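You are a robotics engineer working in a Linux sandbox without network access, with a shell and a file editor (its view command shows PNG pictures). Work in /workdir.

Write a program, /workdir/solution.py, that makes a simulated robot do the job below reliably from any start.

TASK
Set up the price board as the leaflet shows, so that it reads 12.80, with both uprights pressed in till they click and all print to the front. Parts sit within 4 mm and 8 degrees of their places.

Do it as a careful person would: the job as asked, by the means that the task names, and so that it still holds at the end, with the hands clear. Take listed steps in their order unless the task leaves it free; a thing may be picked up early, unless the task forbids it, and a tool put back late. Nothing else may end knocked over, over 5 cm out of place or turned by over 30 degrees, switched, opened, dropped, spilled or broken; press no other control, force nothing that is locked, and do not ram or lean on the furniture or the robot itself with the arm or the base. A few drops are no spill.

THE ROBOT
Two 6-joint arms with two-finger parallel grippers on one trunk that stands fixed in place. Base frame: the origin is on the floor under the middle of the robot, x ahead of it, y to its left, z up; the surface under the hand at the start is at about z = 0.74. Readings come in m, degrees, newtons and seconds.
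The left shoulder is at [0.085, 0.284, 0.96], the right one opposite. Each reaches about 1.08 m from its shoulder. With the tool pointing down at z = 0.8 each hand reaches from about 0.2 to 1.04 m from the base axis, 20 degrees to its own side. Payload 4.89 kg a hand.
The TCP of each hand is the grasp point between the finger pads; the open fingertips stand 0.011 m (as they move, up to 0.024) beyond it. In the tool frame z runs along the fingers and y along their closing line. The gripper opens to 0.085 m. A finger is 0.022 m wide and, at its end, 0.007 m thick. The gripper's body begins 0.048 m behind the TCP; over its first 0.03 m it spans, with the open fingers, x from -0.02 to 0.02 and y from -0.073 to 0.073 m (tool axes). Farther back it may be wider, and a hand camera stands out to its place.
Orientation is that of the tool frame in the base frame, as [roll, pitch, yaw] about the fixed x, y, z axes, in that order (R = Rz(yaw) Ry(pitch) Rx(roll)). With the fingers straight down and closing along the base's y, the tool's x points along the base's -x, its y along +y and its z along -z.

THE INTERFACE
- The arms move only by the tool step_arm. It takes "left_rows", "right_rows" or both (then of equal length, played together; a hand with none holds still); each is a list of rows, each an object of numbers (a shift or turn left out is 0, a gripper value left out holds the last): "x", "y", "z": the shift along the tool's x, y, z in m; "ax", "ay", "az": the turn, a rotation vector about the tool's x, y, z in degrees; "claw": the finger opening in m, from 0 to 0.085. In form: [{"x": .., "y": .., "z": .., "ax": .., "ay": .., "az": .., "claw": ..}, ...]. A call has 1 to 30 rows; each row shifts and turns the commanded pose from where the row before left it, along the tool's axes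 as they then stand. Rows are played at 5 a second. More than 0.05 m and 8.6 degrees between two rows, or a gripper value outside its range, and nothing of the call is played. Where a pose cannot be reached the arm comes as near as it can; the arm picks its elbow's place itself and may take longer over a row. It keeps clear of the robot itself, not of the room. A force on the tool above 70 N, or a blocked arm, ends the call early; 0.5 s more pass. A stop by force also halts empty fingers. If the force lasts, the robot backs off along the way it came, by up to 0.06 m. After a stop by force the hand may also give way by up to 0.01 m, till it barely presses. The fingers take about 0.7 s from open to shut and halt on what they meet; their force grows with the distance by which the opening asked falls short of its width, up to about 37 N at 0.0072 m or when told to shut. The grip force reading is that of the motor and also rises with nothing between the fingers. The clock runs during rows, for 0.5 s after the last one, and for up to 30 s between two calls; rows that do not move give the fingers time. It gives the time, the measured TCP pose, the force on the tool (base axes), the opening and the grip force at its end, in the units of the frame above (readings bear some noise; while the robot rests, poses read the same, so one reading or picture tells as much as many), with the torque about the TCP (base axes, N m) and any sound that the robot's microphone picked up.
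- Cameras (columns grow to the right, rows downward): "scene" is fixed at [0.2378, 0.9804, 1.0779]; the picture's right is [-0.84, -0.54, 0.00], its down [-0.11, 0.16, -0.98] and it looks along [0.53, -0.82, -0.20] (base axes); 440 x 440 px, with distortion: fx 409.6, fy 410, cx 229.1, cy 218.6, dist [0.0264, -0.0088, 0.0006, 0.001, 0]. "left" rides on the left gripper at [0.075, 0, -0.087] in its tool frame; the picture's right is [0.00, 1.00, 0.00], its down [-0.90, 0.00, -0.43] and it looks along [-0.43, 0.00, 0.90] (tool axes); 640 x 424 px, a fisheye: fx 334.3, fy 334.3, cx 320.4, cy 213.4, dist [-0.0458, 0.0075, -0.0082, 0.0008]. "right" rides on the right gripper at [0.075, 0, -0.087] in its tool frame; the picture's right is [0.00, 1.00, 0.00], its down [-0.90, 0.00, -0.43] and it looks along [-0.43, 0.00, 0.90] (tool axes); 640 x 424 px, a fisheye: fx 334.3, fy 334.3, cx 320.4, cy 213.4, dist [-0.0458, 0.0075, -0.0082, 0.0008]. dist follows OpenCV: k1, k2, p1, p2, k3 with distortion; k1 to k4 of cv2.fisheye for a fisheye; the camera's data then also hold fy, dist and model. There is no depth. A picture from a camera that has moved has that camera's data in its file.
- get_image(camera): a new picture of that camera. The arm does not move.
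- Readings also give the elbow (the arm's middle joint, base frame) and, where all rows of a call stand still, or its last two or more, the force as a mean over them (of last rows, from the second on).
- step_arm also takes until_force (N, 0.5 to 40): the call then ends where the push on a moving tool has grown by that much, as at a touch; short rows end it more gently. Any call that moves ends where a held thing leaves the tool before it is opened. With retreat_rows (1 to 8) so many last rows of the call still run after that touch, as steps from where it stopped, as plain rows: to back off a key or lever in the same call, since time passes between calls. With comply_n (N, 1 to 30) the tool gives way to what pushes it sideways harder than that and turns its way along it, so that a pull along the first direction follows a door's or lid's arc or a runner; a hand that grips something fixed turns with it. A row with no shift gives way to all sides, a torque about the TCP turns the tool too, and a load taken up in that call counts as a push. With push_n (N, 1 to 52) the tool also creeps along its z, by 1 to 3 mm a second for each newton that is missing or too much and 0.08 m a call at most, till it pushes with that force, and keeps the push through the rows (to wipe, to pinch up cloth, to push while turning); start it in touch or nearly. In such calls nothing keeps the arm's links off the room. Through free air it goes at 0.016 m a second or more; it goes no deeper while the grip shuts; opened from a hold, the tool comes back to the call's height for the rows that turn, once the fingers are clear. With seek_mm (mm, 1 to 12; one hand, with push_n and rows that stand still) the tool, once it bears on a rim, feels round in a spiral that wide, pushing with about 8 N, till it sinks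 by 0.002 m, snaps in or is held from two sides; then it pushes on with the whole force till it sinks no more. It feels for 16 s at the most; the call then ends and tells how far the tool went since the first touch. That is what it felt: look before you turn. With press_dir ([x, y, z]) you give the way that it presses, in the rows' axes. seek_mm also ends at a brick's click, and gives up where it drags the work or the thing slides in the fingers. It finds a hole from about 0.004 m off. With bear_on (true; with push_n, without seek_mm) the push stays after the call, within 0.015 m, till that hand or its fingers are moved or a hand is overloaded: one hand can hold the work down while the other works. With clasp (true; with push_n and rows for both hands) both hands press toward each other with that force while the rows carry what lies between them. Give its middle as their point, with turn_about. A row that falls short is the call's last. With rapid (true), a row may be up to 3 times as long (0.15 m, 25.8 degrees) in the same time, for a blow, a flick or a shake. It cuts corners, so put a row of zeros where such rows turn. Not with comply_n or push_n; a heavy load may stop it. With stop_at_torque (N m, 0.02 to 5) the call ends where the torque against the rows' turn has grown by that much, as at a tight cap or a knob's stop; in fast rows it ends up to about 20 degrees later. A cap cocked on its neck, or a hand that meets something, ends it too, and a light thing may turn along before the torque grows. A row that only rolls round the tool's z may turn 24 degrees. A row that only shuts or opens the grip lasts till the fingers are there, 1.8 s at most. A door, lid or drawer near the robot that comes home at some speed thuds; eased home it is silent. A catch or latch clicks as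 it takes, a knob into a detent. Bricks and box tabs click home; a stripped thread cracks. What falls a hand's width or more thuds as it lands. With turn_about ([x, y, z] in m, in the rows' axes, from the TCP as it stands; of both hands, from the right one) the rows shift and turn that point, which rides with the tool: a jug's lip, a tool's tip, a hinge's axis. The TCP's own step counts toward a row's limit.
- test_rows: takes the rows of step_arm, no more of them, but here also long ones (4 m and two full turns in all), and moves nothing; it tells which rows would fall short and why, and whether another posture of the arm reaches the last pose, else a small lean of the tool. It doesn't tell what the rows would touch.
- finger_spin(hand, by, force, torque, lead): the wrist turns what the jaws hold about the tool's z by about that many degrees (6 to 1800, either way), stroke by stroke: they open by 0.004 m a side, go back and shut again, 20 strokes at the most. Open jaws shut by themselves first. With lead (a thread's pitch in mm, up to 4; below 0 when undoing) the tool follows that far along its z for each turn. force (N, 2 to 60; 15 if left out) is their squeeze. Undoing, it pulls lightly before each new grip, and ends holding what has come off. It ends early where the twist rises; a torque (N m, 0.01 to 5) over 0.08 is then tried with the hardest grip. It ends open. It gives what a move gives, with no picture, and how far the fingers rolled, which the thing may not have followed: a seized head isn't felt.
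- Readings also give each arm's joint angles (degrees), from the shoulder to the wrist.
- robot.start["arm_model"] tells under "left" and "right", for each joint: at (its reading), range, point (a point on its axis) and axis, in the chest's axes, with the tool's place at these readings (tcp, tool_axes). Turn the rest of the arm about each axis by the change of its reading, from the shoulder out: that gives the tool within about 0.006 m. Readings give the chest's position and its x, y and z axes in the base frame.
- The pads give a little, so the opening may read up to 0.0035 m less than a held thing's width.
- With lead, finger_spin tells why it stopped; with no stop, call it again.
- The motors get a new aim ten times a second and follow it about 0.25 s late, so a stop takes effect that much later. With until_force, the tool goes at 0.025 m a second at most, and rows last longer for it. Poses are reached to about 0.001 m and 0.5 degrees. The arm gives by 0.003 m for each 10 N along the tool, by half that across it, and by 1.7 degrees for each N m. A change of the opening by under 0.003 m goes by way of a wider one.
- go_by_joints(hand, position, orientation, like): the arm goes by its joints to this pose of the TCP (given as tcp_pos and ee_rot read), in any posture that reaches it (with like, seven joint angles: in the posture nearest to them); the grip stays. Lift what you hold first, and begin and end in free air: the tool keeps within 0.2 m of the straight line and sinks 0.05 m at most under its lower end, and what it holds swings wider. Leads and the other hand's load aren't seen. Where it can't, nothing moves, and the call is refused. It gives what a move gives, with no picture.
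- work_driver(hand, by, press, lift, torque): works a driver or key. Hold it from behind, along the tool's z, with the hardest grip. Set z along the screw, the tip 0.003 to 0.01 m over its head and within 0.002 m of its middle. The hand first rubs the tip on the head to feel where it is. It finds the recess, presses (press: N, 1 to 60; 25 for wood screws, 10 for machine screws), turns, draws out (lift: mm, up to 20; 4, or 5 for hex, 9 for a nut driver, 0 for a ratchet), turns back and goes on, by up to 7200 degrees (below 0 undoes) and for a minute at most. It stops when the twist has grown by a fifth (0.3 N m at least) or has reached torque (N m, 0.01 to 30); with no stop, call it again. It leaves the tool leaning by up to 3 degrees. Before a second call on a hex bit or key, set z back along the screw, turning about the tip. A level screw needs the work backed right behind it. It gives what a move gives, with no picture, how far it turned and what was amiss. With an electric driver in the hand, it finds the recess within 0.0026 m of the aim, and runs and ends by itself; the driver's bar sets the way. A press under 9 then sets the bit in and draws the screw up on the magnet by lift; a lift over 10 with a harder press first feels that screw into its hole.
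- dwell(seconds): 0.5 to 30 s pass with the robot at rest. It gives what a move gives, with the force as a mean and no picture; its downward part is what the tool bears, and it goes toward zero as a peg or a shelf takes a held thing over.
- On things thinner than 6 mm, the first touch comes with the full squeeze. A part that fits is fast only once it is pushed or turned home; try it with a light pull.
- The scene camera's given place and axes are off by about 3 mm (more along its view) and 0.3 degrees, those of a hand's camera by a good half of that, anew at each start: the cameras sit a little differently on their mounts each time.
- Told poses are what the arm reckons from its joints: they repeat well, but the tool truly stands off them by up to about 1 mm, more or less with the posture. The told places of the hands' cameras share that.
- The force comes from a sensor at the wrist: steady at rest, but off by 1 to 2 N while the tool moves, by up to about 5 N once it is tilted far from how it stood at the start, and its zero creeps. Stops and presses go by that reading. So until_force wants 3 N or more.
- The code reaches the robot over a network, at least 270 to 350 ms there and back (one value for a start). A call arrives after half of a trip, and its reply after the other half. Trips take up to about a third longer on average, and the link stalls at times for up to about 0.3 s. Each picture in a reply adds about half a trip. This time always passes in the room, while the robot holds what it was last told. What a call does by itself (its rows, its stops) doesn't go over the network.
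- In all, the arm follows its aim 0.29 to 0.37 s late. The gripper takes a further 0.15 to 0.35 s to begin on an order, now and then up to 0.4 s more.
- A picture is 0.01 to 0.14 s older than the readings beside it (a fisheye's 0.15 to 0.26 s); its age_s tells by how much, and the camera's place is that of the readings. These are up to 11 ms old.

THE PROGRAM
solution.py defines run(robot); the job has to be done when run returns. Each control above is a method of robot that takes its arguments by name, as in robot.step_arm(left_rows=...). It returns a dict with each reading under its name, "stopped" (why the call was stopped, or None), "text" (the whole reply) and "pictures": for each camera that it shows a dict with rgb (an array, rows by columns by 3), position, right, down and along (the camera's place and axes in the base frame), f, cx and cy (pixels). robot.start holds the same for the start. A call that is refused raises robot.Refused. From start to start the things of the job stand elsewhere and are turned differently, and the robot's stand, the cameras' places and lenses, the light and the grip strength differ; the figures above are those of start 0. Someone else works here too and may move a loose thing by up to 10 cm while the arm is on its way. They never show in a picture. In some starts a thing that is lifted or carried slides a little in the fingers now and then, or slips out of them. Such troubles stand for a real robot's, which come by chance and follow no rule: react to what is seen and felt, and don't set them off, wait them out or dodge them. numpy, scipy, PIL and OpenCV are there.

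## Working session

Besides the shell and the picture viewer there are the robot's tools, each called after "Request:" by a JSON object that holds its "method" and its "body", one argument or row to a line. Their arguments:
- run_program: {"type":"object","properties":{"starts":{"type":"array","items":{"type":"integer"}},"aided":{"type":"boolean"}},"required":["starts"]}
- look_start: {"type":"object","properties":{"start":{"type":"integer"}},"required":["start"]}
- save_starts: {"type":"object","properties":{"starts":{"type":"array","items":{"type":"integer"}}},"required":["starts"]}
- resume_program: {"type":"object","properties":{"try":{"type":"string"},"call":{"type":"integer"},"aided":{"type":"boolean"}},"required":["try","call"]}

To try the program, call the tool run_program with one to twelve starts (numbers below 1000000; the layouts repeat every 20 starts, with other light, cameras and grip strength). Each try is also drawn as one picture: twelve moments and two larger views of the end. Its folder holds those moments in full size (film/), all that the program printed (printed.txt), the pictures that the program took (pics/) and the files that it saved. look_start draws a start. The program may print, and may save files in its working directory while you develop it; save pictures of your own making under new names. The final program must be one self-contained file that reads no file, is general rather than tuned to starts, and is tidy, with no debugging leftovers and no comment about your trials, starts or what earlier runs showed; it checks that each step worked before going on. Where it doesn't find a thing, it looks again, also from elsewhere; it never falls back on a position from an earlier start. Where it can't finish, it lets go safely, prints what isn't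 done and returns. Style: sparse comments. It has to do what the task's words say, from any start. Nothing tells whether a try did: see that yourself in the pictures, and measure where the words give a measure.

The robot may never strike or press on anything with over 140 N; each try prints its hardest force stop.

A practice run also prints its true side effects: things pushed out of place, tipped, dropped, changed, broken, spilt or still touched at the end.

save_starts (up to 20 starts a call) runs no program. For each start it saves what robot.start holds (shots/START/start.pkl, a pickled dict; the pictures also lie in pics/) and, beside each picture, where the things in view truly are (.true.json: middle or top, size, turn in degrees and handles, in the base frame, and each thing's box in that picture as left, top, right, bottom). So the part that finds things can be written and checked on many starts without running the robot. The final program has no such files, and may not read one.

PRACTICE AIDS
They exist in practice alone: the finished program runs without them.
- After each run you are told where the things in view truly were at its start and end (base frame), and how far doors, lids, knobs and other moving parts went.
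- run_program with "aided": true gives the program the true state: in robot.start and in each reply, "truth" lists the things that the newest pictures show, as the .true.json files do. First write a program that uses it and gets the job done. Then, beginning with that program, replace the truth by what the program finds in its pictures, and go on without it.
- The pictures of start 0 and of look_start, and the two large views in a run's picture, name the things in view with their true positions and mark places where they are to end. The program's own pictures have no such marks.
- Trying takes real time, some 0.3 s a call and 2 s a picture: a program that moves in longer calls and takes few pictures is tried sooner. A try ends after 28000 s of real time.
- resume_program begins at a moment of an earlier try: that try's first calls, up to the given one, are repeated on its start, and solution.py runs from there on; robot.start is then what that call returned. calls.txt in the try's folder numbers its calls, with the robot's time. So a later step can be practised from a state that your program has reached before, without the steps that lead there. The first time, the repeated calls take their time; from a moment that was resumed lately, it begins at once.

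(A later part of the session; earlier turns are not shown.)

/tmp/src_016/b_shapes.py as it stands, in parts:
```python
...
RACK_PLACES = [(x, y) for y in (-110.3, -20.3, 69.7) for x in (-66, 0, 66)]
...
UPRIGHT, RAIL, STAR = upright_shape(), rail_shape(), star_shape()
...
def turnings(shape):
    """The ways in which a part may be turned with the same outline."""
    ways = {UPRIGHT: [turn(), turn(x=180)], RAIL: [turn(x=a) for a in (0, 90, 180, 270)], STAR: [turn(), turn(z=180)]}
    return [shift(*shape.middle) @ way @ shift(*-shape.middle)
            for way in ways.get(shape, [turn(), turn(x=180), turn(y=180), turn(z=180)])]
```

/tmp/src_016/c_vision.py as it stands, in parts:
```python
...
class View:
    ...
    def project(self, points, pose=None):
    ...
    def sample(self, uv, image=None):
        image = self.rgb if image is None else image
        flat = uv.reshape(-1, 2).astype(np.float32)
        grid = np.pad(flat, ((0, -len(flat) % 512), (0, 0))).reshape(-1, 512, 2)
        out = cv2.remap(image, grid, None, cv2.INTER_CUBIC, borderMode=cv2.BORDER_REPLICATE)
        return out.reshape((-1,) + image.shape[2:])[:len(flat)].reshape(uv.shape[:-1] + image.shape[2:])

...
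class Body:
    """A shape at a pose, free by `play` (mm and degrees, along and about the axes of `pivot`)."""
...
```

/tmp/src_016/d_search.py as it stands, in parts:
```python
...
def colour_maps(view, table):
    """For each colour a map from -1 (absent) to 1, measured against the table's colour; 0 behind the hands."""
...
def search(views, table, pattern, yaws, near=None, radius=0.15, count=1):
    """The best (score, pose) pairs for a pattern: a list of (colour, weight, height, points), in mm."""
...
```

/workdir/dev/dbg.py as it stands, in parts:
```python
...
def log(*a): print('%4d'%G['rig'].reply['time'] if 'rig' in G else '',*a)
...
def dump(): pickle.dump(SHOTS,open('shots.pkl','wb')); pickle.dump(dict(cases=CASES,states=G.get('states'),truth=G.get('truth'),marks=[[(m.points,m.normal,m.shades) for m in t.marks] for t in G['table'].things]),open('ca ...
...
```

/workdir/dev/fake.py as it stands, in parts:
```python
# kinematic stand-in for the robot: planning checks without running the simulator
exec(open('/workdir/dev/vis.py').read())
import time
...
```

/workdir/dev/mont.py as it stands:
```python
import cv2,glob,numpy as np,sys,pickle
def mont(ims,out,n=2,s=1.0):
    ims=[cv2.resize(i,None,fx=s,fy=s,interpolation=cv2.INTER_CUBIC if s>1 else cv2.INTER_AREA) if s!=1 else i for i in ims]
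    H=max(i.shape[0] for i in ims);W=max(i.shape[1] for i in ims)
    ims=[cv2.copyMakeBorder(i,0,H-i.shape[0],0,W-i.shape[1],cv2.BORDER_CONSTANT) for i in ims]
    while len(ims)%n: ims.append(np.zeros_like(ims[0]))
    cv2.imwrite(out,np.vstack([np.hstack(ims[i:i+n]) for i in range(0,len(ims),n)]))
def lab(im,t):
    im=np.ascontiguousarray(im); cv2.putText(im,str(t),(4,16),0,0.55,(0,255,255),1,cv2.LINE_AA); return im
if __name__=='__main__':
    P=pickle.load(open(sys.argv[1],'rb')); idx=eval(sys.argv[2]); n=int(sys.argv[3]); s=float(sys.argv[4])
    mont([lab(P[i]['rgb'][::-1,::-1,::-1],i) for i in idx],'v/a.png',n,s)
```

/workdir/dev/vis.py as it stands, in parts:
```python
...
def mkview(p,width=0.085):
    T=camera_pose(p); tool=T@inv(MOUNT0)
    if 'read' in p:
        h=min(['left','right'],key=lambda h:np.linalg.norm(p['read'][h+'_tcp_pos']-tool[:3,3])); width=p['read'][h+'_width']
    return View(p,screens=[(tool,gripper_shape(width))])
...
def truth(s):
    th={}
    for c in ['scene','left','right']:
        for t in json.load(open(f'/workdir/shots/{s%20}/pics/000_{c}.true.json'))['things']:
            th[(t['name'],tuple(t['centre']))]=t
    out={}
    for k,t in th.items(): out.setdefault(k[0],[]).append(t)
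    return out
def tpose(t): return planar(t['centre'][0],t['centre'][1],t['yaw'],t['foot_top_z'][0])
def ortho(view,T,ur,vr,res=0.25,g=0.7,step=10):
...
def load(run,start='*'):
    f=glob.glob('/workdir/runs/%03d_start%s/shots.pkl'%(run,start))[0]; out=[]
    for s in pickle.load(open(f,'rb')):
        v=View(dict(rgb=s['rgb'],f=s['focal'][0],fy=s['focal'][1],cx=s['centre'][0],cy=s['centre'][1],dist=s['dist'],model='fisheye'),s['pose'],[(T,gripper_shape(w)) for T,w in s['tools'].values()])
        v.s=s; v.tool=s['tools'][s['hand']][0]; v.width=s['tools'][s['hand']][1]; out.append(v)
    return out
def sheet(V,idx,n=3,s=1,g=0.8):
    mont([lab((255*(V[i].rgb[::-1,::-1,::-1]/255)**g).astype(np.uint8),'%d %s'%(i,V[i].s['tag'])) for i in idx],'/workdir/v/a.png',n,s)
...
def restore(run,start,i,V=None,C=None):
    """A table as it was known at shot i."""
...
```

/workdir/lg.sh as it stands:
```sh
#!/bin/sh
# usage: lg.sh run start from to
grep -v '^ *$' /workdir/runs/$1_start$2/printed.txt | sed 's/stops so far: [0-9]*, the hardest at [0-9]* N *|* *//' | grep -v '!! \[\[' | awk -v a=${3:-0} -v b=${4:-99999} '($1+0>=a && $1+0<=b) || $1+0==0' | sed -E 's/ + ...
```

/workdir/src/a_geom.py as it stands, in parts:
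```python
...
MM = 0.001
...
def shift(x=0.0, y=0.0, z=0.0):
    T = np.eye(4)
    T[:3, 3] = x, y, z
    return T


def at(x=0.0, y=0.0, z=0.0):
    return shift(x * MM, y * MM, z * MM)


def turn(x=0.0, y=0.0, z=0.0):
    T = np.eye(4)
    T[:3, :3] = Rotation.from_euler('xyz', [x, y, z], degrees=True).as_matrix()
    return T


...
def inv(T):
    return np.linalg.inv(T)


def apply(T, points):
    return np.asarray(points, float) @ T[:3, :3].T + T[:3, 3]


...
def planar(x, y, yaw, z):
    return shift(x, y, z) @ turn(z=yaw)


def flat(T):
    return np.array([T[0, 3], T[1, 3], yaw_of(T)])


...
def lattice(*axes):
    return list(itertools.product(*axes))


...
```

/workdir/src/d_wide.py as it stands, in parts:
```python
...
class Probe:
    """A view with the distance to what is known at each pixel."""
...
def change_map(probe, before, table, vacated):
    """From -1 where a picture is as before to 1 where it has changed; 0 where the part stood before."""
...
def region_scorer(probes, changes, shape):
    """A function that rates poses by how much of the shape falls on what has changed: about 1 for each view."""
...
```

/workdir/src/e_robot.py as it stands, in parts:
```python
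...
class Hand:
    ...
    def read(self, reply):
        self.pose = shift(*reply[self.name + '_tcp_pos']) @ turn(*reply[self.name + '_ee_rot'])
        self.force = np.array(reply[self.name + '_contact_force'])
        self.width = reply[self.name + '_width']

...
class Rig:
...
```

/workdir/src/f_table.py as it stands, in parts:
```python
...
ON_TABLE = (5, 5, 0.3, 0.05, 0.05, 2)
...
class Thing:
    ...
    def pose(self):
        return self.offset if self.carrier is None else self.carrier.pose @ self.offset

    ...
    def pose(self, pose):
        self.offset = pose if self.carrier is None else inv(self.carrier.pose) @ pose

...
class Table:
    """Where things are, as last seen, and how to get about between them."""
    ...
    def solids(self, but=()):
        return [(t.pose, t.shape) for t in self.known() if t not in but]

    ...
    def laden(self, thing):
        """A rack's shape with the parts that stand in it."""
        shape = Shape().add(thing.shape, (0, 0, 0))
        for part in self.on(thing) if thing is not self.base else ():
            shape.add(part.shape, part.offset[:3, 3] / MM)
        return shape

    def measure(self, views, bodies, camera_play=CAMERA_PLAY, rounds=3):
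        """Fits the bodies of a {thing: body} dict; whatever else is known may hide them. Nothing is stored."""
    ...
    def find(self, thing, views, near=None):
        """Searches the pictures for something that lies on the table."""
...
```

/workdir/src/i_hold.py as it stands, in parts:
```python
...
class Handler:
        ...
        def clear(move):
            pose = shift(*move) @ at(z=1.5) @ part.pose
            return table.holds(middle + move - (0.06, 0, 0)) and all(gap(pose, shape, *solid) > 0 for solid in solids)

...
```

```bash
cd /workdir; echo == 24; ./lg.sh 018 24 500 | uniq -f1 | head -40; echo == 28; ./lg.sh 018 28 500 | uniq -f1 | head -50
```

```text
== 24
 502 close True right w 20.0/20.0 feels c x d [0.0 0.7 -0.7] [0.0 -17.8 109.8] world [0.7 -0.1 -0.7] off [-0.7 0.1 4.1]
 510 sight #101 ba 0.82/104 up 0.95/38 L-1.00 MOVED [0.6 -2.0 1.4 -0.5 -0.1 -0.1] at [-0.7 -4.6 148.5 -0.1 -0.1 -0.0]
 518 sight #103 ba 0.85/131 up 0.97/66 L-1.00 at [-0.6 0.4 38.9 0.2 0.1 0.0]
 524 sight #105 ba 0.82/113 up 0.94/61 L-1.00 at [0.1 -0.1 15.2 -0.1 -0.0 0.3]
 528 !! heard: snap [[668.0, 300.0, 886.0, 84.7], [684.0, 177.0, 864.0, 20.0]]
 528 bring -5 False [0.4 0.4 1.3 0.5 -0.2 -0.1]
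 534 sight #107 ba 0.72/134 up 0.96/106 L0.89 at [-0.1 -0.3 1.4 -0.1 0.0 -0.1]
 534 PART name panel call 276
 566 close True right w 4.1/4.0 c y d [0.0 0.0 -1.0] [0.0 0.0 67.2] world [-0.0 0.0 -1.0] off [0.1 0.0 -0.2]
 574 DROP at [700.2 65.2 1069.0]
 575 TROUBLE a part slipped out of the right hand
 611 pin #118 na 0.00/0 region 1.31 0.00 [766.5 -269.5 740.5]
 628 pin #121 na 0.09/15 region 0.00 0.02 [752.5 -251.4 777.1]
 650 pin #124 na 0.32/49 region -1.61 -1.61 [708. 61. 860.3]
 650 TROUBLE the name panel fell and was not found again
 691 pin #131 na 0.00/0 region 1.28 0.26 [774.3 -246. 741.7]
 707 pin #134 na 0.14/23 region 0.00 -0.01 [749.2 -249.5 778.2]
 729 pin #137 na 0.32/50 region -1.64 -1.53 [708.4 69.4 844.2]
 729 TROUBLE the name panel fell and was not found again
 770 pin #144 na 0.60/56 region 1.30 0.60 [770.4 -239.1 748.8]
 770 found [770.4 -239.1 748.8] up [-0.0, 0.99, -0.17] 7s
 770 recognise 2 [[], [0.0, 0.01, 0.0], [], [0.06, 0.02, 0.07]]
 770 NUDGE
 770 TROUBLE the name panel lies where it cannot be gripped
 770 NUDGE
 770 TROUBLE the name panel lies where it cannot be gripped
 770 NUDGE
 770 TROUBLE the name panel lies where it cannot be gripped
 770 NUDGE
 770 TROUBLE the name panel lies where it cannot be gripped
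 770 NUDGE
 770 TROUBLE the name panel lies where it cannot be gripped
 770 NUDGE
 770 TROUBLE the name panel lies where it cannot be gripped
 770 NUDGE
 770 TROUBLE the name panel lies where it cannot be gripped
 770 NUDGE
 770 TROUBLE the name panel lies where it cannot be gripped
 770 NUDGE
 770 TROUBLE the name panel lies where it cannot be gripped
== 28
 504 sight #101 ba 0.82/110 up 0.97/58 L-1.00 at [-0.2 -1.0 15.1 -0.5 0.1 0.3]
 509 !! heard: snap [[742.0, 341.0, 887.0, 84.7], [762.0, 222.0, 864.0, 19.9]]
 509 bring -5 True [-0.6 0.7 1.2 0.6 0.1 0.2]
 514 sight #103 ba 0.74/125 up 0.97/106 L0.89 at [-0.1 -0.3 1.3 -0.0 -0.0 0.2]
 514 PART name panel call 256
 549 close True right w 4.0/4.0 c y d [-0.3 0.0 -1.0] [25.9 0.0 67.8] world [0.0 0.3 -1.0] off [-0.0 0.7 0.2]
 560 !! heard: thud [[638.0, 138.0, 1040.0, 84.7], [780.0, 85.0, 1068.0, 8.0]]
 560 DROP at [780.1 85.3 1067.6]
 561 TROUBLE a part slipped out of the right hand
 574 TROUBLE no clear way for the right hand
 893 TROUBLE the name panel is not fitted: no clear way for the right hand
 893 FAILED name panel
Stopped: the name panel is not fitted: no clear way for the right hand
 897 TROUBLE no clear way for the right hand
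The hands are not clear: no clear way for the right hand
Not in place: name panel, offer panel, top rail, star
 897 cpu 155
```

```bash
cd /workdir && cat > /tmp/t.py <<'EOF'
exec(open('/workdir/dev/vis.py').read())
V=load(18,29); sheet(V,range(len(V)),4,0.5)
r=type('R',(),{})(); r.start=pickle.load(open('/workdir/shots/9/start.pkl','rb'))
t=Table(Rig(r))
for n in (6,8,10):
  for th in (t.base,t.frame_rack,t.figure_rack):
    pattern,yaws,least=t.patterns[th]
    (score,pose),=search(V[:n],t.z,pattern,yaws)
    b=Body(t.laden(th),pose,ON_TABLE,reach=10); t.measure(V[:n],{th:b}); print(n,th.name,round(score,2),least,flat(pose),round(b.match,2),b.seen,flat(b.pose))
    t.find(th,V[:n])
EOF
python3 /tmp/t.py
```

```text
6 base 0.84 0.5 [  0.74   0.02 150.27] 0.81 450 [  0.74   0.02 149.62]
6 frame rack 0.79 0.4 [  0.73  -0.27 -89.18] 0.85 632 [  0.73  -0.27 -89.74]
6 figure rack 0.28 0.3 [  0.72   0.33 -88.19] 0.75 475 [  0.72   0.33 -88.87]
8 base 0.83 0.5 [  0.74   0.02 150.15] 0.81 638 [  0.74   0.02 149.62]
8 frame rack 0.79 0.4 [  0.73  -0.27 -89.09] 0.85 781 [  0.73  -0.27 -89.69]
8 figure rack 0.25 0.3 [  0.71   0.33 -89.24] 0.77 645 [  0.72   0.33 -88.92]
10 base 0.83 0.5 [  0.74   0.02 150.09] 0.81 715 [  0.74   0.02 149.64]
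10 frame rack 0.81 0.4 [  0.73  -0.27 -89.17] 0.85 946 [  0.73  -0.27 -89.69]
10 figure rack 0.24 0.3 [  0.71   0.33 -88.82] 0.77 730 [  0.71   0.33 -88.92]
```

View /workdir/v/a.png

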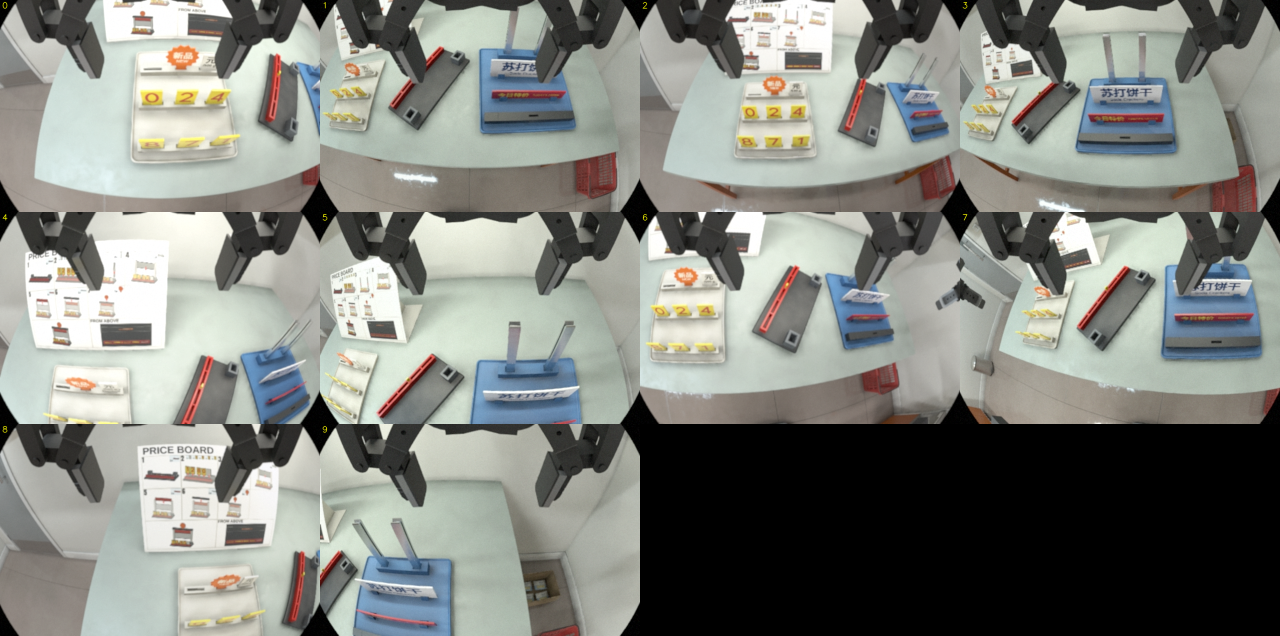

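```bash
cd /workdir && ./lg.sh 018 31 500 1500 210 | grep -v -E ' sight|bring|meet' | cut -c1-230 | head -60
```

```text
 526 pin #110 na 0.00/0 region 1.46 0.00 [779.7 -332.3 740.9]
 543 pin #113 na 0.21/37 region 0.00 0.14 [755.9 -332.2 780.3]
 565 pin #116 na 0.85/140 region 1.13 1.08 [709.6 -3.5 861.6]
 565 found [709.6 -3.5 861.6] up [0.01, 0.0, 1.0] 13s
 581 close True left w 4.1/4.0 c y d [0.0 0.0 -1.0] [0.0 0.0 67.2] world [0.0 -0.0 -1.0] off [-0.4 -0.2 0.0]
 629 PART offer panel call 318
 662 close True right w 4.1/4.0 c y d [0.0 0.0 -1.0] [0.0 0.0 33.2] world [0.0 -0.0 -1.0] off [1.0 -0.2 -0.9]
 667 !! heard: thud [[567.0, 14.0, 1037.0, 84.7], [691.0, -351.0, 1065.0, 7.9]]
 667 DROP at [690.6 -351.2 1064.8]
 669 TROUBLE a part slipped out of the right hand
 700 pin #139 of 0.99/209 region 0.00 0.00 [689.7 -351.1 769.1]
 700 found [689.7 -351.1 769.1] up [0.0, 0.01, 1.0] 5s
 718 close True right w 4.1/4.0 c y d [0.0 0.0 -1.0] [0.0 0.0 33.2] world [0.0 0.0 -1.0] off [0.1 0.0 0.4]
 755 PART top rail call 378
 786 close True right w 24.0/24.0 c y d [0.0 0.0 -1.0] [0.0 0.0 28.0] world [-0.0 0.0 -1.0] off [0.1 -0.0 0.0]
 794 !! heard: thud [[567.0, 15.0, 1038.0, 84.7], [619.0, -217.0, 1050.0, 28.1]]
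 794 DROP at [618.7 -217.4 1049.5]
 796 TROUBLE a part slipped out of the right hand
 827 pin #162 to 0.93/258 region 3.26 2.92 [586.4 -230.7 765.1]
 827 found [586.4 -230.7 765.1] up [-0.0, 1.0, 0.01] 4s
 827 recognise 1 [[0.36, 0.43], [0.31, 0.25, 0.37, 0.0, 0.36, 0.39], [0.08], [0.03, 0.01, 0.15]]
 848 close True right w 22.1/22.0 feels c z d [0.0 -1.0 0.0] [0.0 12.1 11.0] world [0.0 -0.0 -1.0] off [0.0 -0.6 -0.2]
 850 recognise 1 [[0.36, 0.43], [0.31, 0.25, 0.37, 0.0, 0.36, 0.39], [0.08], [0.03, 0.01, 0.15]]
 860 held #166 to 0.97/71 L0.41 [0.9 -0.2 0.9 0.2 -0.0 -0.2]
 860 recognise 1 [[0.36, 0.41, 0.43, 0.37], [0.31, 0.25, 0.37, 0.0, 0.36, 0.39], [0.08], [0.03, 0.01, 0.15, 0.0]]
 873 held #168 to 0.99/73 L0.40 [0.3 -0.7 0.3 -0.0 -0.1 -0.0]
 873 recognise 1 [[0.36, 0.41, 0.4, 0.43, 0.37, 0.39], [0.31, 0.25, 0.37, 0.0, 0.36, 0.39], [0.08], [0.03, 0.01, 0.15, 0.0, 0.0]]
 885 held #170 to 1.00/78 L0.42 [0.1 0.1 0.0 0.1 0.0 0.0]
 885 recognise 1 [[0.36, 0.41, 0.4, 0.31, 0.43, 0.37, 0.39, 0.42], [0.31, 0.25, 0.37, 0.0, 0.36, 0.39, 0.23], [0.08], [0.03, 0.01, 0.15, 0.0, 0.0, 0.0]]
 900 held #172 to 0.99/82 L0.42 [1.5 0.4 -0.2 0.4 -0.0 0.0]
 900 recognise 1 [[0.36, 0.41, 0.4, 0.31, 0.43, 0.37, 0.39, 0.42, 0.41], [0.31, 0.25, 0.37, 0.0, 0.36, 0.39, 0.23], [0.08], [0.03, 0.01, 0.15, 0.0, 0.0, 0.0, 0.0]]
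 913 held #174 to 0.97/66 L0.34 [-2.0 -0.1 -0.3 0.1 -0.0 -0.1]
 913 recognise 1 [[0.36, 0.41, 0.4, 0.31, 0.34, 0.43, 0.37, 0.39, 0.42, 0.41, 0.31], [0.31, 0.25, 0.37, 0.0, 0.36, 0.39, 0.23], [0.08], [0.03, 0.01, 0.15, 0.0, 0.0, 0.0, 0.0, 0.0]]
 913 TROUBLE it cannot be seen which way the top rail is turned
 913 recognise 1 [[0.36, 0.41, 0.4, 0.31, 0.34, 0.43, 0.37, 0.39, 0.42, 0.41, 0.31], [0.31, 0.25, 0.37, 0.0, 0.36, 0.39, 0.23], [0.08], [0.03, 0.01, 0.15, 0.0, 0.0, 0.0, 0.0, 0.0]]
 930 held #176 to 0.88/70 L0.40 [1.3 0.2 -0.3 0.2 0.1 -0.1]
 930 recognise 1 [[0.36, 0.41, 0.4, 0.31, 0.34, 0.39, 0.43, 0.37, 0.39, 0.42, 0.41, 0.31, 0.4], [0.31, 0.25, 0.37, 0.29, 0.0, 0.36, 0.39, 0.23], [0.08], [0.03, 0.01, 0.15, 0.0, 0.0, 0.0, 0.0, 0.0, 0.0]]
 946 held #178 to 0.97/72 L0.43 [-0.6 -0.2 0.6 -0.2 0.0 0.1]
 946 recognise 1 [[0.36, 0.41, 0.4, 0.31, 0.34, 0.39, 0.43, 0.43, 0.37, 0.39, 0.42, 0.41, 0.31, 0.4, 0.41], [0.31, 0.25, 0.37, 0.29, 0.0, 0.36, 0.39, 0.23], [0.08], [0.03, 0.01, 0.15, 0.0, 0.0, 0.0, 0.0, 0.0, 0
 964 held #180 to 0.75/42 L0.40 [1.2 0.2 -0.9 -0.0 -0.1 0.1]
 964 recognise 1 [[0.36, 0.41, 0.4, 0.31, 0.34, 0.39, 0.43, 0.4, 0.43, 0.37, 0.39, 0.42, 0.41, 0.31, 0.4, 0.41], [0.31, 0.25, 0.37, 0.29, 0.0, 0.36, 0.39, 0.23], [0.08], [0.03, 0.01, 0.15, 0.0, 0.0, 0.0, 0.0, 0
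 980 held #182 to 0.92/55 L0.35 [-0.2 0.2 -0.0 -0.1 0.0 0.2]
 980 recognise 1 [[0.36, 0.41, 0.4, 0.31, 0.34, 0.39, 0.43, 0.4, 0.34, 0.43, 0.37, 0.39, 0.42, 0.41, 0.31, 0.4, 0.41], [0.31, 0.25, 0.37, 0.29, 0.0, 0.36, 0.39, 0.23], [0.08], [0.03, 0.01, 0.15, 0.0, 0.0, 0.0, 
 993 held #184 to 0.95/53 L0.35 [-0.4 -0.4 -0.2 0.1 -0.1 -0.1]
 993 recognise 1 [[0.36, 0.41, 0.4, 0.31, 0.34, 0.39, 0.43, 0.4, 0.34, 0.35, 0.43, 0.37, 0.39, 0.42, 0.41, 0.31, 0.4, 0.41], [0.31, 0.25, 0.37, 0.29, 0.0, 0.36, 0.39, 0.23], [0.08], [0.03, 0.01, 0.15, 0.0, 0.0,
 993 TROUBLE it cannot be seen which way the top rail is turned
 993 recognise 1 [[0.36, 0.41, 0.4, 0.31, 0.34, 0.39, 0.43, 0.4, 0.34, 0.35, 0.43, 0.37, 0.39, 0.42, 0.41, 0.31, 0.4, 0.41], [0.31, 0.25, 0.37, 0.29, 0.0, 0.36, 0.39, 0.23], [0.08], [0.03, 0.01, 0.15, 0.0, 0.0,
1012 held #186 to 0.98/61 L0.35 [-0.1 0.6 -0.0 0.2 0.0 -0.2]
1012 recognise 1 [[0.36, 0.41, 0.4, 0.31, 0.34, 0.39, 0.43, 0.4, 0.34, 0.35, 0.35, 0.43, 0.37, 0.39, 0.42, 0.41, 0.31, 0.4, 0.41], [0.31, 0.25, 0.37, 0.29, 0.0, 0.36, 0.39, 0.23], [0.08], [0.03, 0.01, 0.15, 0.0
1028 held #188 to 0.83/63 L0.42 [0.0 -0.6 0.0 -0.1 0.0 0.2]
1028 recognise 1 [[0.36, 0.41, 0.4, 0.31, 0.34, 0.39, 0.43, 0.4, 0.34, 0.35, 0.35, 0.34, 0.43, 0.37, 0.39, 0.42, 0.41, 0.31, 0.4, 0.41, 0.42], [0.31, 0.25, 0.37, 0.29, 0.0, 0.36, 0.39, 0.23], [0.08], [0.03, 0.0
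1045 held #190 to 0.96/68 L0.39 [-0.4 0.2 0.4 -0.2 -0.0 -0.2]
1045 recognise 1 [[0.36, 0.41, 0.4, 0.31, 0.34, 0.39, 0.43, 0.4, 0.34, 0.35, 0.35, 0.34, 0.39, 0.43, 0.37, 0.39, 0.42, 0.41, 0.31, 0.4, 0.41, 0.42, 0.36], [0.31, 0.25, 0.37, 0.29, 0.0, 0.36, 0.39, 0.23], [0.08]
1060 held #192 to 0.88/63 L0.42 [-0.2 -0.5 0.2 -0.2 -0.0 -0.3]
1060 recognise 1 [[0.36, 0.41, 0.4, 0.31, 0.34, 0.39, 0.43, 0.4, 0.34, 0.35, 0.35, 0.34, 0.39, 0.42, 0.43, 0.37, 0.39, 0.42, 0.41, 0.31, 0.4, 0.41, 0.42, 0.36, 0.41], [0.31, 0.25, 0.37, 0.29, 0.0, 0.36, 0.39, 0
1078 held #194 to 0.92/49 L0.28 [0.3 0.1 -0.3 -0.1 0.1 0.4]
1078 recognise 1 [[0.36, 0.41, 0.4, 0.31, 0.34, 0.39, 0.43, 0.4, 0.34, 0.35, 0.35, 0.34, 0.39, 0.42, 0.28, 0.43, 0.37, 0.39, 0.42, 0.41, 0.31, 0.4, 0.41, 0.42, 0.36, 0.41], [0.31, 0.25, 0.37, 0.29, 0.26, 0.0, 0
1078 TROUBLE it cannot be seen which way the top rail is turned
1078 recognise 1 [[0.36, 0.41, 0.4, 0.31, 0.34, 0.39, 0.43, 0.4, 0.34, 0.35, 0.35, 0.34, 0.39, 0.42, 0.28, 0.43, 0.37, 0.39, 0.42, 0.41, 0.31, 0.4, 0.41, 0.42, 0.36, 0.41], [0.31, 0.25, 0.37, 0.29, 0.26, 0.0, 0
1101 held #196 to 0.83/53 L0.35 [1.1 -0.8 -0.1 0.2 -0.1 -0.4]
```

```bash
cd /workdir && cat > /tmp/t.py <<'EOF'
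exec(open('/workdir/dev/vis.py').read())
V=load(18,24); C=pickle.load(open('/workdir/runs/018_start24/cases.pkl','rb')); c=C['cases'][0]
rig,t,V=restore(18,24,c['first'],V,C); part=t.things[c['index']]
views=V[c['first']:c['first']+4]; probes=[Probe(v,t.solids()) for v in views]
ch=[change_map(p,V[b],t.z,(c['vacated'],part.shape)) for p,b in zip(probes,c['before'])]
ims=[v.rgb[::-1,::-1,::-1].astype(np.uint8) for v in views]+[np.repeat(((x+1)*127).astype(np.uint8)[::-1,::-1,None],3,2) for x in ch]
mont([np.ascontiguousarray(i) for i in ims],'/workdir/v/a.png',4,0.55)
true=planar(0.7,0.062,-91,0.965-0.037); region=region_scorer(probes,ch,part.shape)
print(region(np.array([true]+c['likely'])),[region_scorer([p],[x],part.shape)(true[None]) for p,x in zip(probes,ch)])
EOF
python3 /tmp/t.py
```

```text
[ 0.33 -1.61 -0.77  0.35] [array([0.15]), array([0.05]), array([0.12]), array([0.01])]
```

View /workdir/v/a.png

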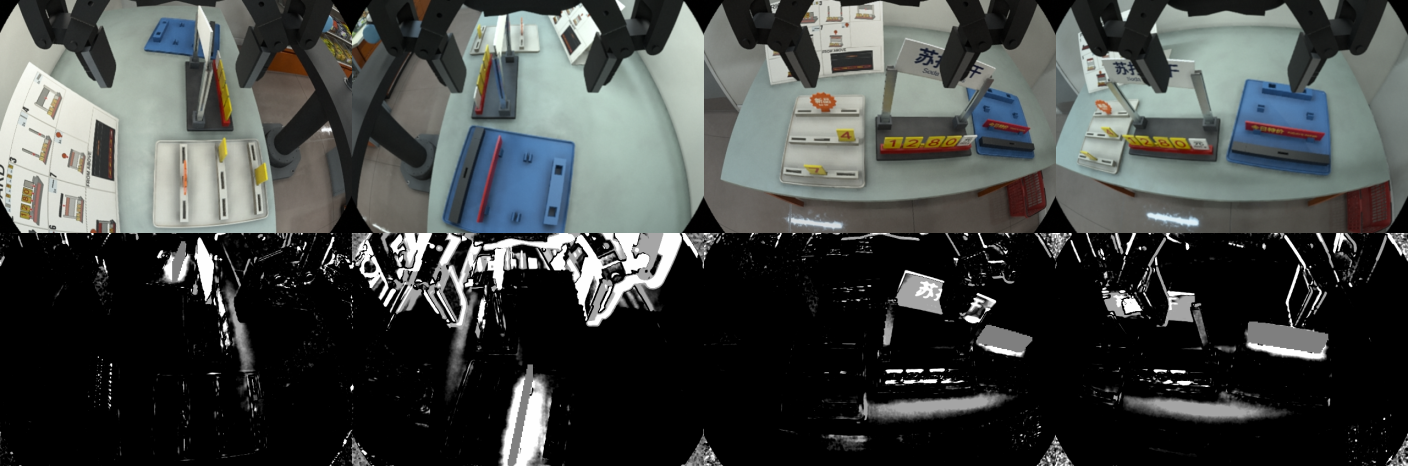

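```bash
cd /workdir && cat > /tmp/t.py <<'EOF'
exec(open('/workdir/dev/vis.py').read())
import pickle
S=pickle.load(open('/workdir/runs/018_start31/shots.pkl','rb'))[:200]
pickle.dump(S,open('/workdir/runs/018_start31/shots.pkl','wb')); del S
V=load(18,31); sheet(V,[162,163,164,166,167,168,170,172],4,0.6,0.6)
EOF
python3 /tmp/t.py; for f in runs/0*/printed.txt; do if grep -q "left the tool" $f; then echo $f $(grep -E "PART|left the tool|found \[" $f | grep -B1 -A1 "left the tool" | sed -E 's/ +/ /g; s/stops so far[^[]*//; s/stopped in row//' | cut -c1-150 | tr '\n' '|'); fi; done | cut -c1-330; df -h /workdir | tail -1; du -sh runs
```

```text
runs/004_start8/printed.txt rows 5 [0.7637, 0.0868, 0.8394] [179.8, 0.1, 98.1] F [0.1, -0.1, -0.2] [0.01, 0.0, 0.01] w 0.0 16.8 5 (left hand): the held thing left the tool; the|
runs/008_start4/printed.txt !! 384.4 take name panel 8 (right hand): the held thing left the tool [[534.0, 92.0, 1037.0, 85.3], [748.0, -260.0, 1083.0, 0.0]]|
runs/008_start9/printed.txt !! 315.3 take upright 13 (right hand): the held thing left the tool [[662.0, 277.0, 883.0, 85.3], [741.0, 1.0, 982.0, 0.0]]|
runs/013_start0/printed.txt 121 PART tile 0| 156 !! 6 (left hand): the held thing left the tool [[673.0, 403.0, 852.0, 0.0], [518.0, -24.0, 864.0, 85.1]]| 188 found [673.5 404.3 783.9] up [0.0, 0.0, 1.0] 4s|
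runs/014_start6/printed.txt 71 !! 15 (right hand): the held thing left the tool [[500.0, 403.0, 1099.0, 85.1], [636.0, 50.0, 783.0, 0.0]]| 132 PART unit tile|
runs/015_start10/printed.txt 233 PART tile 2 call 126| 271 !! 7 (left hand): the held thing left the tool [[708.0, 355.0, 969.0, 0.0], [584.0, 96.0, 863.0, 85.2]]|
runs/016_start2/printed.txt 316 PART tile 8 call 152| 356 !! 6 (left hand): the held thing left the tool [[680.0, 415.0, 852.0, 0.0], [591.0, 42.0, 863.0, 85.2]]| 387 found [679.7 413.3 782.8] up [-0.0, 0.0, 1.0] 4s|
runs/017_start22/printed.txt 510 PART name panel call 255| 548 !! 8 (right hand): the held thing left the tool [[642.0, 100.0, 1040.0, 85.1], [840.0, -272.0, 1072.0, 0.0]]| 582 found [ 836. -269.4 786.4] up [-0.0, 0.08, 1.0] 7s|
runs/018_start24/printed.txt 26 !! 11 (left hand): the held thing left the tool [[652.0, 42.0, 780.0, 0.0], [500.0, -378.0, 1100.0, 85.1]]| 106 PART unit tile call 52|
/dev/vda        252G  6.3G   75G   8% /
4.7G	runs
```

View /workdir/v/a.png

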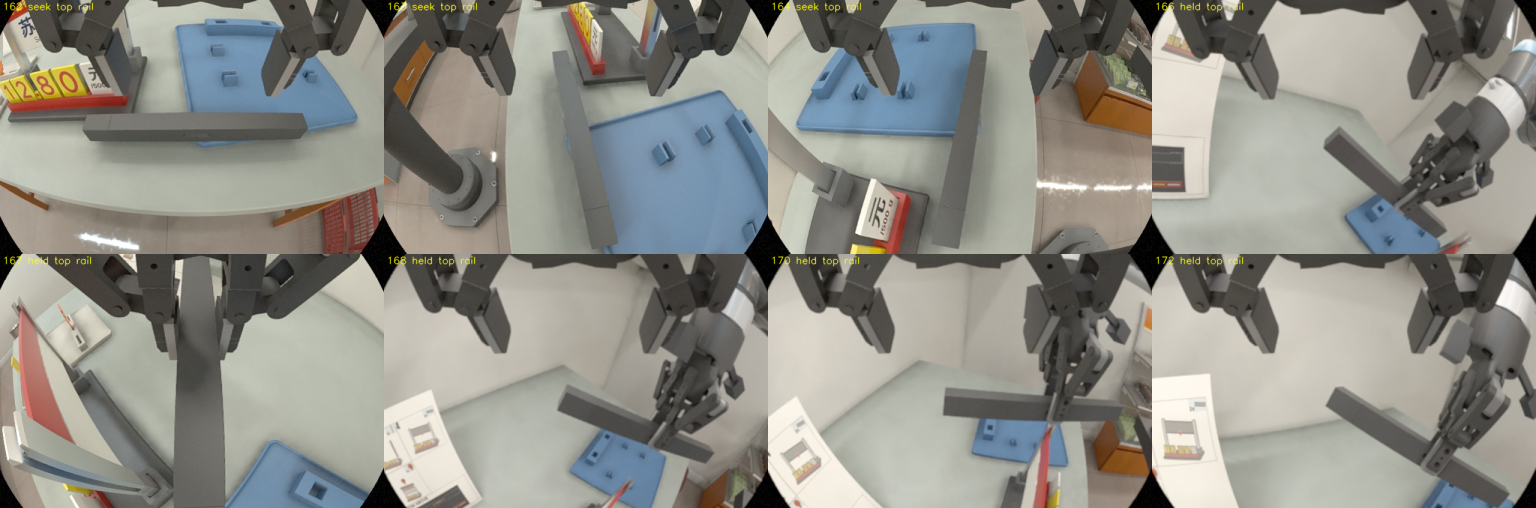

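```bash
cd /workdir && cat > /tmp/t.py <<'EOF'
exec(open('/workdir/dev/vis.py').read())
V=load(18,31); C=pickle.load(open('/workdir/runs/018_start31/cases.pkl','rb')); c=C['cases'][-1]
ims=[]
def faces(v,P,tag):
    for k,way in enumerate(turnings(RAIL)):
        F=P@shift(*RAIL.middle)@turn(x=90*k)@at(z=12 if k%2 else 11)
        e=apply(inv(F),v.pose[:3,3])
        if e[2]/np.linalg.norm(e)>0.25:
            im=ortho(v,F,(-135,135),(-16,16),0.3,1.0,1000).astype(float); m=np.median(im[30:-30]); im=np.clip((im-m)*5+128,0,255).astype(np.uint8)
            ims.append(lab(im,'%s face %d'%(tag,k)))
for i in (162,163,164): faces(V[i],c['pose'],i)
for i in (166,168,176,178):
    P=[p for n,p,_ in V[i+2].s['things'] if n=='top rail'][0]; h=V[i+2].s['tools']['right'][0]; faces(V[i],V[i].s['tools']['right'][0]@inv(h)@P,i)
mont(ims,'/workdir/v/a.png',2,0.85)
EOF
python3 /tmp/t.py
```

```text
(no output)
```

View /workdir/v/a.png

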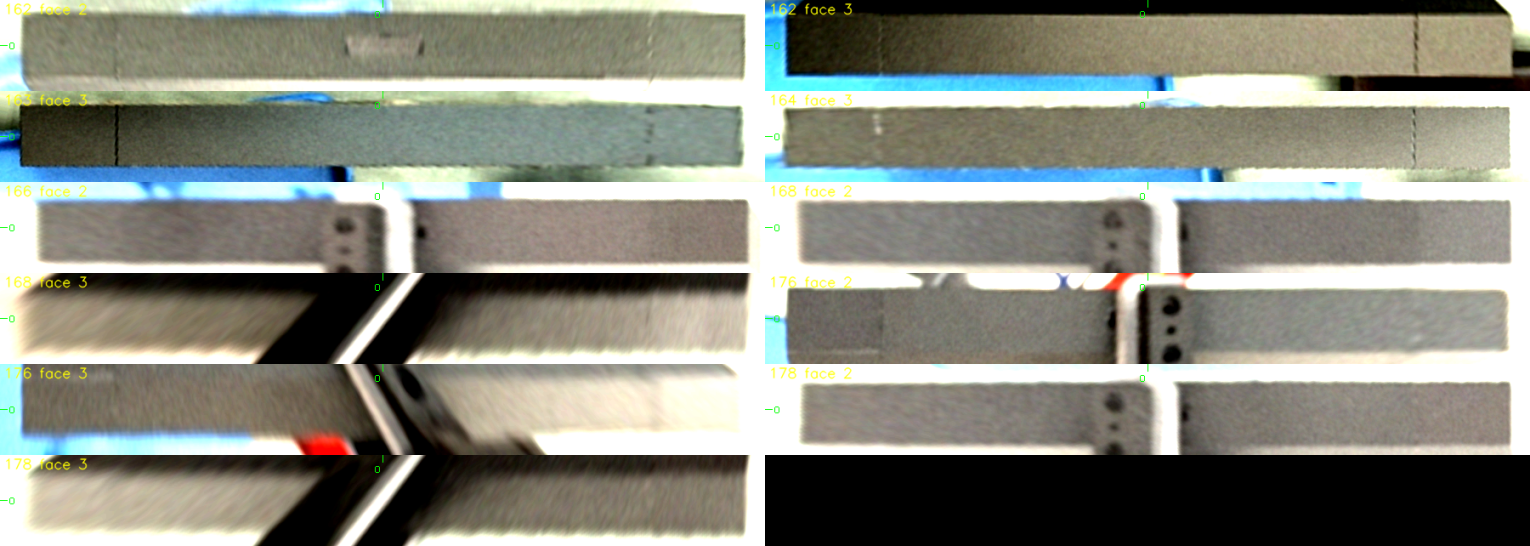

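Request:
{"method": "save_starts", "body": {
  "starts": [100,101,102,103,104,105,106,107,108,109,110,111,112,113,114,115,116,117,118,119]
}}

```text
shots/100: start.pkl, pics/000_scene.true.json, pics/000_right.true.json, pics/000_left.true.json
shots/101: start.pkl, pics/000_scene.true.json, pics/000_right.true.json, pics/000_left.true.json
shots/102: start.pkl, pics/000_scene.true.json, pics/000_right.true.json, pics/000_left.true.json
shots/103: start.pkl, pics/000_scene.true.json, pics/000_right.true.json, pics/000_left.true.json
shots/104: start.pkl, pics/000_scene.true.json, pics/000_right.true.json, pics/000_left.true.json
shots/105: start.pkl, pics/000_scene.true.json, pics/000_right.true.json, pics/000_left.true.json
shots/106: start.pkl, pics/000_scene.true.json, pics/000_right.true.json, pics/000_left.true.json
shots/107: start.pkl, pics/000_scene.true.json, pics/000_right.true.json, pics/000_left.true.json
shots/108: start.pkl, pics/000_scene.true.json, pics/000_right.true.json, pics/000_left.true.json
shots/109: start.pkl, pics/000_scene.true.json, pics/000_right.true.json, pics/000_left.true.json
shots/110: start.pkl, pics/000_scene.true.json, pics/000_right.true.json, pics/000_left.true.json
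shots/111: start.pkl, pics/000_scene.true.json, pics/000_right.true.json, pics/000_left.true.json
shots/112: start.pkl, pics/000_scene.true.json, pics/000_right.true.json, pics/000_left.true.json
shots/113: start.pkl, pics/000_scene.true.json, pics/000_right.true.json, pics/000_left.true.json
shots/114: start.pkl, pics/000_scene.true.json, pics/000_right.true.json, pics/000_left.true.json
shots/115: start.pkl, pics/000_scene.true.json, pics/000_right.true.json, pics/000_left.true.json
shots/116: start.pkl, pics/000_scene.true.json, pics/000_right.true.json, pics/000_left.true.json
shots/117: start.pkl, pics/000_scene.true.json, pics/000_right.true.json, pics/000_left.true.json
shots/118: start.pkl, pics/000_scene.true.json, pics/000_right.true.json, pics/000_left.true.json
shots/119: start.pkl, pics/000_scene.true.json, pics/000_right.true.json, pics/000_left.true.json
```

Request:
{"method": "save_starts", "body": {
  "starts": [120,121,122,123,124,125,126,127,128,129,130,131,132,133,134,135,136,137,138,139]
}}

```text
shots/120: start.pkl, pics/000_scene.true.json, pics/000_right.true.json, pics/000_left.true.json
shots/121: start.pkl, pics/000_scene.true.json, pics/000_right.true.json, pics/000_left.true.json
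shots/122: start.pkl, pics/000_scene.true.json, pics/000_right.true.json, pics/000_left.true.json
shots/123: start.pkl, pics/000_scene.true.json, pics/000_right.true.json, pics/000_left.true.json
shots/124: start.pkl, pics/000_scene.true.json, pics/000_right.true.json, pics/000_left.true.json
shots/125: start.pkl, pics/000_scene.true.json, pics/000_right.true.json, pics/000_left.true.json
shots/126: start.pkl, pics/000_scene.true.json, pics/000_right.true.json, pics/000_left.true.json
shots/127: start.pkl, pics/000_scene.true.json, pics/000_right.true.json, pics/000_left.true.json
shots/128: start.pkl, pics/000_scene.true.json, pics/000_right.true.json, pics/000_left.true.json
shots/129: start.pkl, pics/000_scene.true.json, pics/000_right.true.json, pics/000_left.true.json
shots/130: start.pkl, pics/000_scene.true.json, pics/000_right.true.json, pics/000_left.true.json
shots/131: start.pkl, pics/000_scene.true.json, pics/000_right.true.json, pics/000_left.true.json
shots/132: start.pkl, pics/000_scene.true.json, pics/000_right.true.json, pics/000_left.true.json
shots/133: start.pkl, pics/000_scene.true.json, pics/000_right.true.json, pics/000_left.true.json
shots/134: start.pkl, pics/000_scene.true.json, pics/000_right.true.json, pics/000_left.true.json
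shots/135: start.pkl, pics/000_scene.true.json, pics/000_right.true.json, pics/000_left.true.json
shots/136: start.pkl, pics/000_scene.true.json, pics/000_right.true.json, pics/000_left.true.json
shots/137: start.pkl, pics/000_scene.true.json, pics/000_right.true.json, pics/000_left.true.json
shots/138: start.pkl, pics/000_scene.true.json, pics/000_right.true.json, pics/000_left.true.json
shots/139: start.pkl, pics/000_scene.true.json, pics/000_right.true.json, pics/000_left.true.json
```

Request:
{"method": "save_starts", "body": {
  "starts": [140,141,142,143,144,145,146,147,148,149,150,151,152,153,154,155,156,157,158,159]
}}

```text
shots/140: start.pkl, pics/000_scene.true.json, pics/000_right.true.json, pics/000_left.true.json
shots/141: start.pkl, pics/000_scene.true.json, pics/000_right.true.json, pics/000_left.true.json
shots/142: start.pkl, pics/000_scene.true.json, pics/000_right.true.json, pics/000_left.true.json
shots/143: start.pkl, pics/000_scene.true.json, pics/000_right.true.json, pics/000_left.true.json
shots/144: start.pkl, pics/000_scene.true.json, pics/000_right.true.json, pics/000_left.true.json
shots/145: start.pkl, pics/000_scene.true.json, pics/000_right.true.json, pics/000_left.true.json
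shots/146: start.pkl, pics/000_scene.true.json, pics/000_right.true.json, pics/000_left.true.json
shots/147: start.pkl, pics/000_scene.true.json, pics/000_right.true.json, pics/000_left.true.json
shots/148: start.pkl, pics/000_scene.true.json, pics/000_right.true.json, pics/000_left.true.json
shots/149: start.pkl, pics/000_scene.true.json, pics/000_right.true.json, pics/000_left.true.json
shots/150: start.pkl, pics/000_scene.true.json, pics/000_right.true.json, pics/000_left.true.json
shots/151: start.pkl, pics/000_scene.true.json, pics/000_right.true.json, pics/000_left.true.json
shots/152: start.pkl, pics/000_scene.true.json, pics/000_right.true.json, pics/000_left.true.json
shots/153: start.pkl, pics/000_scene.true.json, pics/000_right.true.json, pics/000_left.true.json
shots/154: start.pkl, pics/000_scene.true.json, pics/000_right.true.json, pics/000_left.true.json
shots/155: start.pkl, pics/000_scene.true.json, pics/000_right.true.json, pics/000_left.true.json
shots/156: start.pkl, pics/000_scene.true.json, pics/000_right.true.json, pics/000_left.true.json
shots/157: start.pkl, pics/000_scene.true.json, pics/000_right.true.json, pics/000_left.true.json
shots/158: start.pkl, pics/000_scene.true.json, pics/000_right.true.json, pics/000_left.true.json
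shots/159: start.pkl, pics/000_scene.true.json, pics/000_right.true.json, pics/000_left.true.json
```

Request:
{"method": "save_starts", "body": {
  "starts": [160,161,162,163,164,165,166,167,168,169,170,171,172,173,174,175,176,177,29,31]
}}

```text
shots/160: start.pkl, pics/000_scene.true.json, pics/000_right.true.json, pics/000_left.true.json
shots/161: start.pkl, pics/000_scene.true.json, pics/000_right.true.json, pics/000_left.true.json
shots/162: start.pkl, pics/000_scene.true.json, pics/000_right.true.json, pics/000_left.true.json
shots/163: start.pkl, pics/000_scene.true.json, pics/000_right.true.json, pics/000_left.true.json
shots/164: start.pkl, pics/000_scene.true.json, pics/000_right.true.json, pics/000_left.true.json
shots/165: start.pkl, pics/000_scene.true.json, pics/000_right.true.json, pics/000_left.true.json
shots/166: start.pkl, pics/000_scene.true.json, pics/000_right.true.json, pics/000_left.true.json
shots/167: start.pkl, pics/000_scene.true.json, pics/000_right.true.json, pics/000_left.true.json
shots/168: start.pkl, pics/000_scene.true.json, pics/000_right.true.json, pics/000_left.true.json
shots/169: start.pkl, pics/000_scene.true.json, pics/000_right.true.json, pics/000_left.true.json
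shots/170: start.pkl, pics/000_scene.true.json, pics/000_right.true.json, pics/000_left.true.json
shots/171: start.pkl, pics/000_scene.true.json, pics/000_right.true.json, pics/000_left.true.json
shots/172: start.pkl, pics/000_scene.true.json, pics/000_right.true.json, pics/000_left.true.json
shots/173: start.pkl, pics/000_scene.true.json, pics/000_right.true.json, pics/000_left.true.json
shots/174: start.pkl, pics/000_scene.true.json, pics/000_right.true.json, pics/000_left.true.json
shots/175: start.pkl, pics/000_scene.true.json, pics/000_right.true.json, pics/000_left.true.json
shots/176: start.pkl, pics/000_scene.true.json, pics/000_right.true.json, pics/000_left.true.json
shots/177: start.pkl, pics/000_scene.true.json, pics/000_right.true.json, pics/000_left.true.json
shots/29: start.pkl, pics/000_scene.true.json, pics/000_right.true.json, pics/000_left.true.json
shots/31: start.pkl, pics/000_scene.true.json, pics/000_right.true.json, pics/000_left.true.json
```

```bash
cd /workdir && cat > dev/light.py <<'EOF'
exec(open('/workdir/dev/vis.py').read())
rows=[]
for s in list(range(20))+[29,31]+list(range(100,178)):
    st=pickle.load(open(f'/workdir/shots/{s}/start.pkl','rb')); tr=truth(s); R=tpose(tr['figure rack'][0])
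    for h in ('left','right'):
        v=mkview(st['pictures'][h]); maps=colour_maps(v,0.74)
        g=np.array(lattice(np.arange(.5,.9,.01),np.arange(-.5,.5,.01),[.74])); g=g[v.clear(g)]; uv=v.project(g).round().astype(int); ok=maps['pale'][uv[:,1],uv[:,0]]>0.9
        col=np.median(v.rgb[uv[ok,1],uv[ok,0]],0); im=v.rgb.mean(2); hp=im-cv2.blur(im,(3,3)); noise=np.median(np.abs(hp[uv[ok,1],uv[ok,0]]))
        gr=np.hypot(*np.gradient(im)); gs=np.hypot(*np.gradient(cv2.GaussianBlur(im,(0,0),2))); m=gs>np.percentile(gs[:, 150:490],99); sharp=np.percentile(gr[m],90)/np.percentile(gs[m],90)
        y=np.nan
        if h=='left':
            P=apply(R,np.array([(x+dx,yy-2,z) for x,yy in RACK_PLACES[:6] for dx in (-16,16) for z in (35,45,60)])*MM); P=P[v.clear(P)]
            if len(P)>6: c=np.median(v.sample(v.project(P)),0); l=np.log(c+8)-np.log(col+8); y=l[1]-l[2]
        rows.append((s,h=='right',*col,np.log(col[0]/col[2]),noise,sharp,y,(v.rgb.min(2)>250).mean()))
A=np.array(rows); np.save('/tmp/light.npy',A)
for name,k in (('green',3),('r/b',5),('noise',6),('sharp',7),('yellow',8),('clipped',9)):
    B=A[~np.isnan(A[:,k])]; o=np.argsort(B[:,k]); f=lambda i:'%d%s:%.2f'%(B[i,0],'lr'[int(B[i,1])],B[i,k])
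    print(name,'med %.2f'%np.median(B[:,k]),'| low',*map(f,o[:7]),'| high',*map(f,o[::-1][:7]))
print(A[(A[:,0]==29)|(A[:,0]==31)])
EOF
python3 dev/light.py
```

```text
green med 170.00 | low 8r:121.50 8l:132.00 109r:132.00 131l:134.00 168l:134.00 128l:135.00 168r:135.00 | high 122l:238.00 163l:231.00 149r:227.00 142l:222.00 138l:219.00 121r:217.00 138r:217.00
r/b med 0.01 | low 172l:-0.41 169r:-0.18 163l:-0.13 109r:-0.11 111r:-0.11 138r:-0.11 164r:-0.10 | high 135r:0.15 147r:0.14 116l:0.13 161r:0.13 5l:0.12 171l:0.12 128r:0.12
noise med 0.78 | low 18l:0.41 175l:0.41 170l:0.41 154l:0.41 109r:0.44 105r:0.44 152r:0.44 | high 166r:1.59 6l:1.52 106l:1.50 137r:1.48 141l:1.41 158l:1.41 169r:1.41
sharp med 2.38 | low 139r:1.77 122r:1.78 126r:1.79 29l:1.83 132r:1.83 11r:1.84 31l:1.84 | high 17l:3.12 161r:3.09 115l:3.04 174l:3.03 165l:2.98 147l:2.96 102r:2.94
yellow med 0.77 | low 111l:0.28 13l:0.50 124l:0.50 160l:0.50 120l:0.50 164l:0.50 166l:0.51 | high 108l:1.46 157l:1.39 135l:1.24 168l:1.24 8l:1.22 177l:1.22 3l:1.16
clipped med 0.00 | low 0l:0.00 0r:0.00 1l:0.00 1r:0.00 3l:0.00 5l:0.00 4r:0.00 | high 122l:0.13 173l:0.05 29l:0.04 137l:0.03 138l:0.03 103l:0.03 149r:0.03
[[ 29.     0.   193.   203.   191.     0.01   0.63   1.83   0.89   0.04]
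 [ 29.     1.   161.   174.   161.     0.     1.11   2.03    nan   0.  ]
 [ 31.     0.   162.   164.   151.     0.07   0.48   1.84   0.76   0.  ]
 [ 31.     1.   170.   176.   157.     0.08   0.7    2.54    nan   0.  ]]
```

```bash
cd /workdir && cat > /tmp/t.py <<'EOF'
exec(open('/workdir/dev/vis.py').read())
ims=[]
for s,h in [(122,'left'),(163,'left'),(111,'left'),(172,'left'),(138,'left'),(173,'left'),(149,'right'),(109,'right')]:
    st=pickle.load(open(f'/workdir/shots/{s}/start.pkl','rb')); ims.append(lab(np.ascontiguousarray(st['pictures'][h]['rgb'][::-1,::-1,::-1]),'%d %s'%(s,h)))
mont(ims,'/workdir/v/a.png',4,0.55)
EOF
python3 /tmp/t.py
```

```text
(no output)
```

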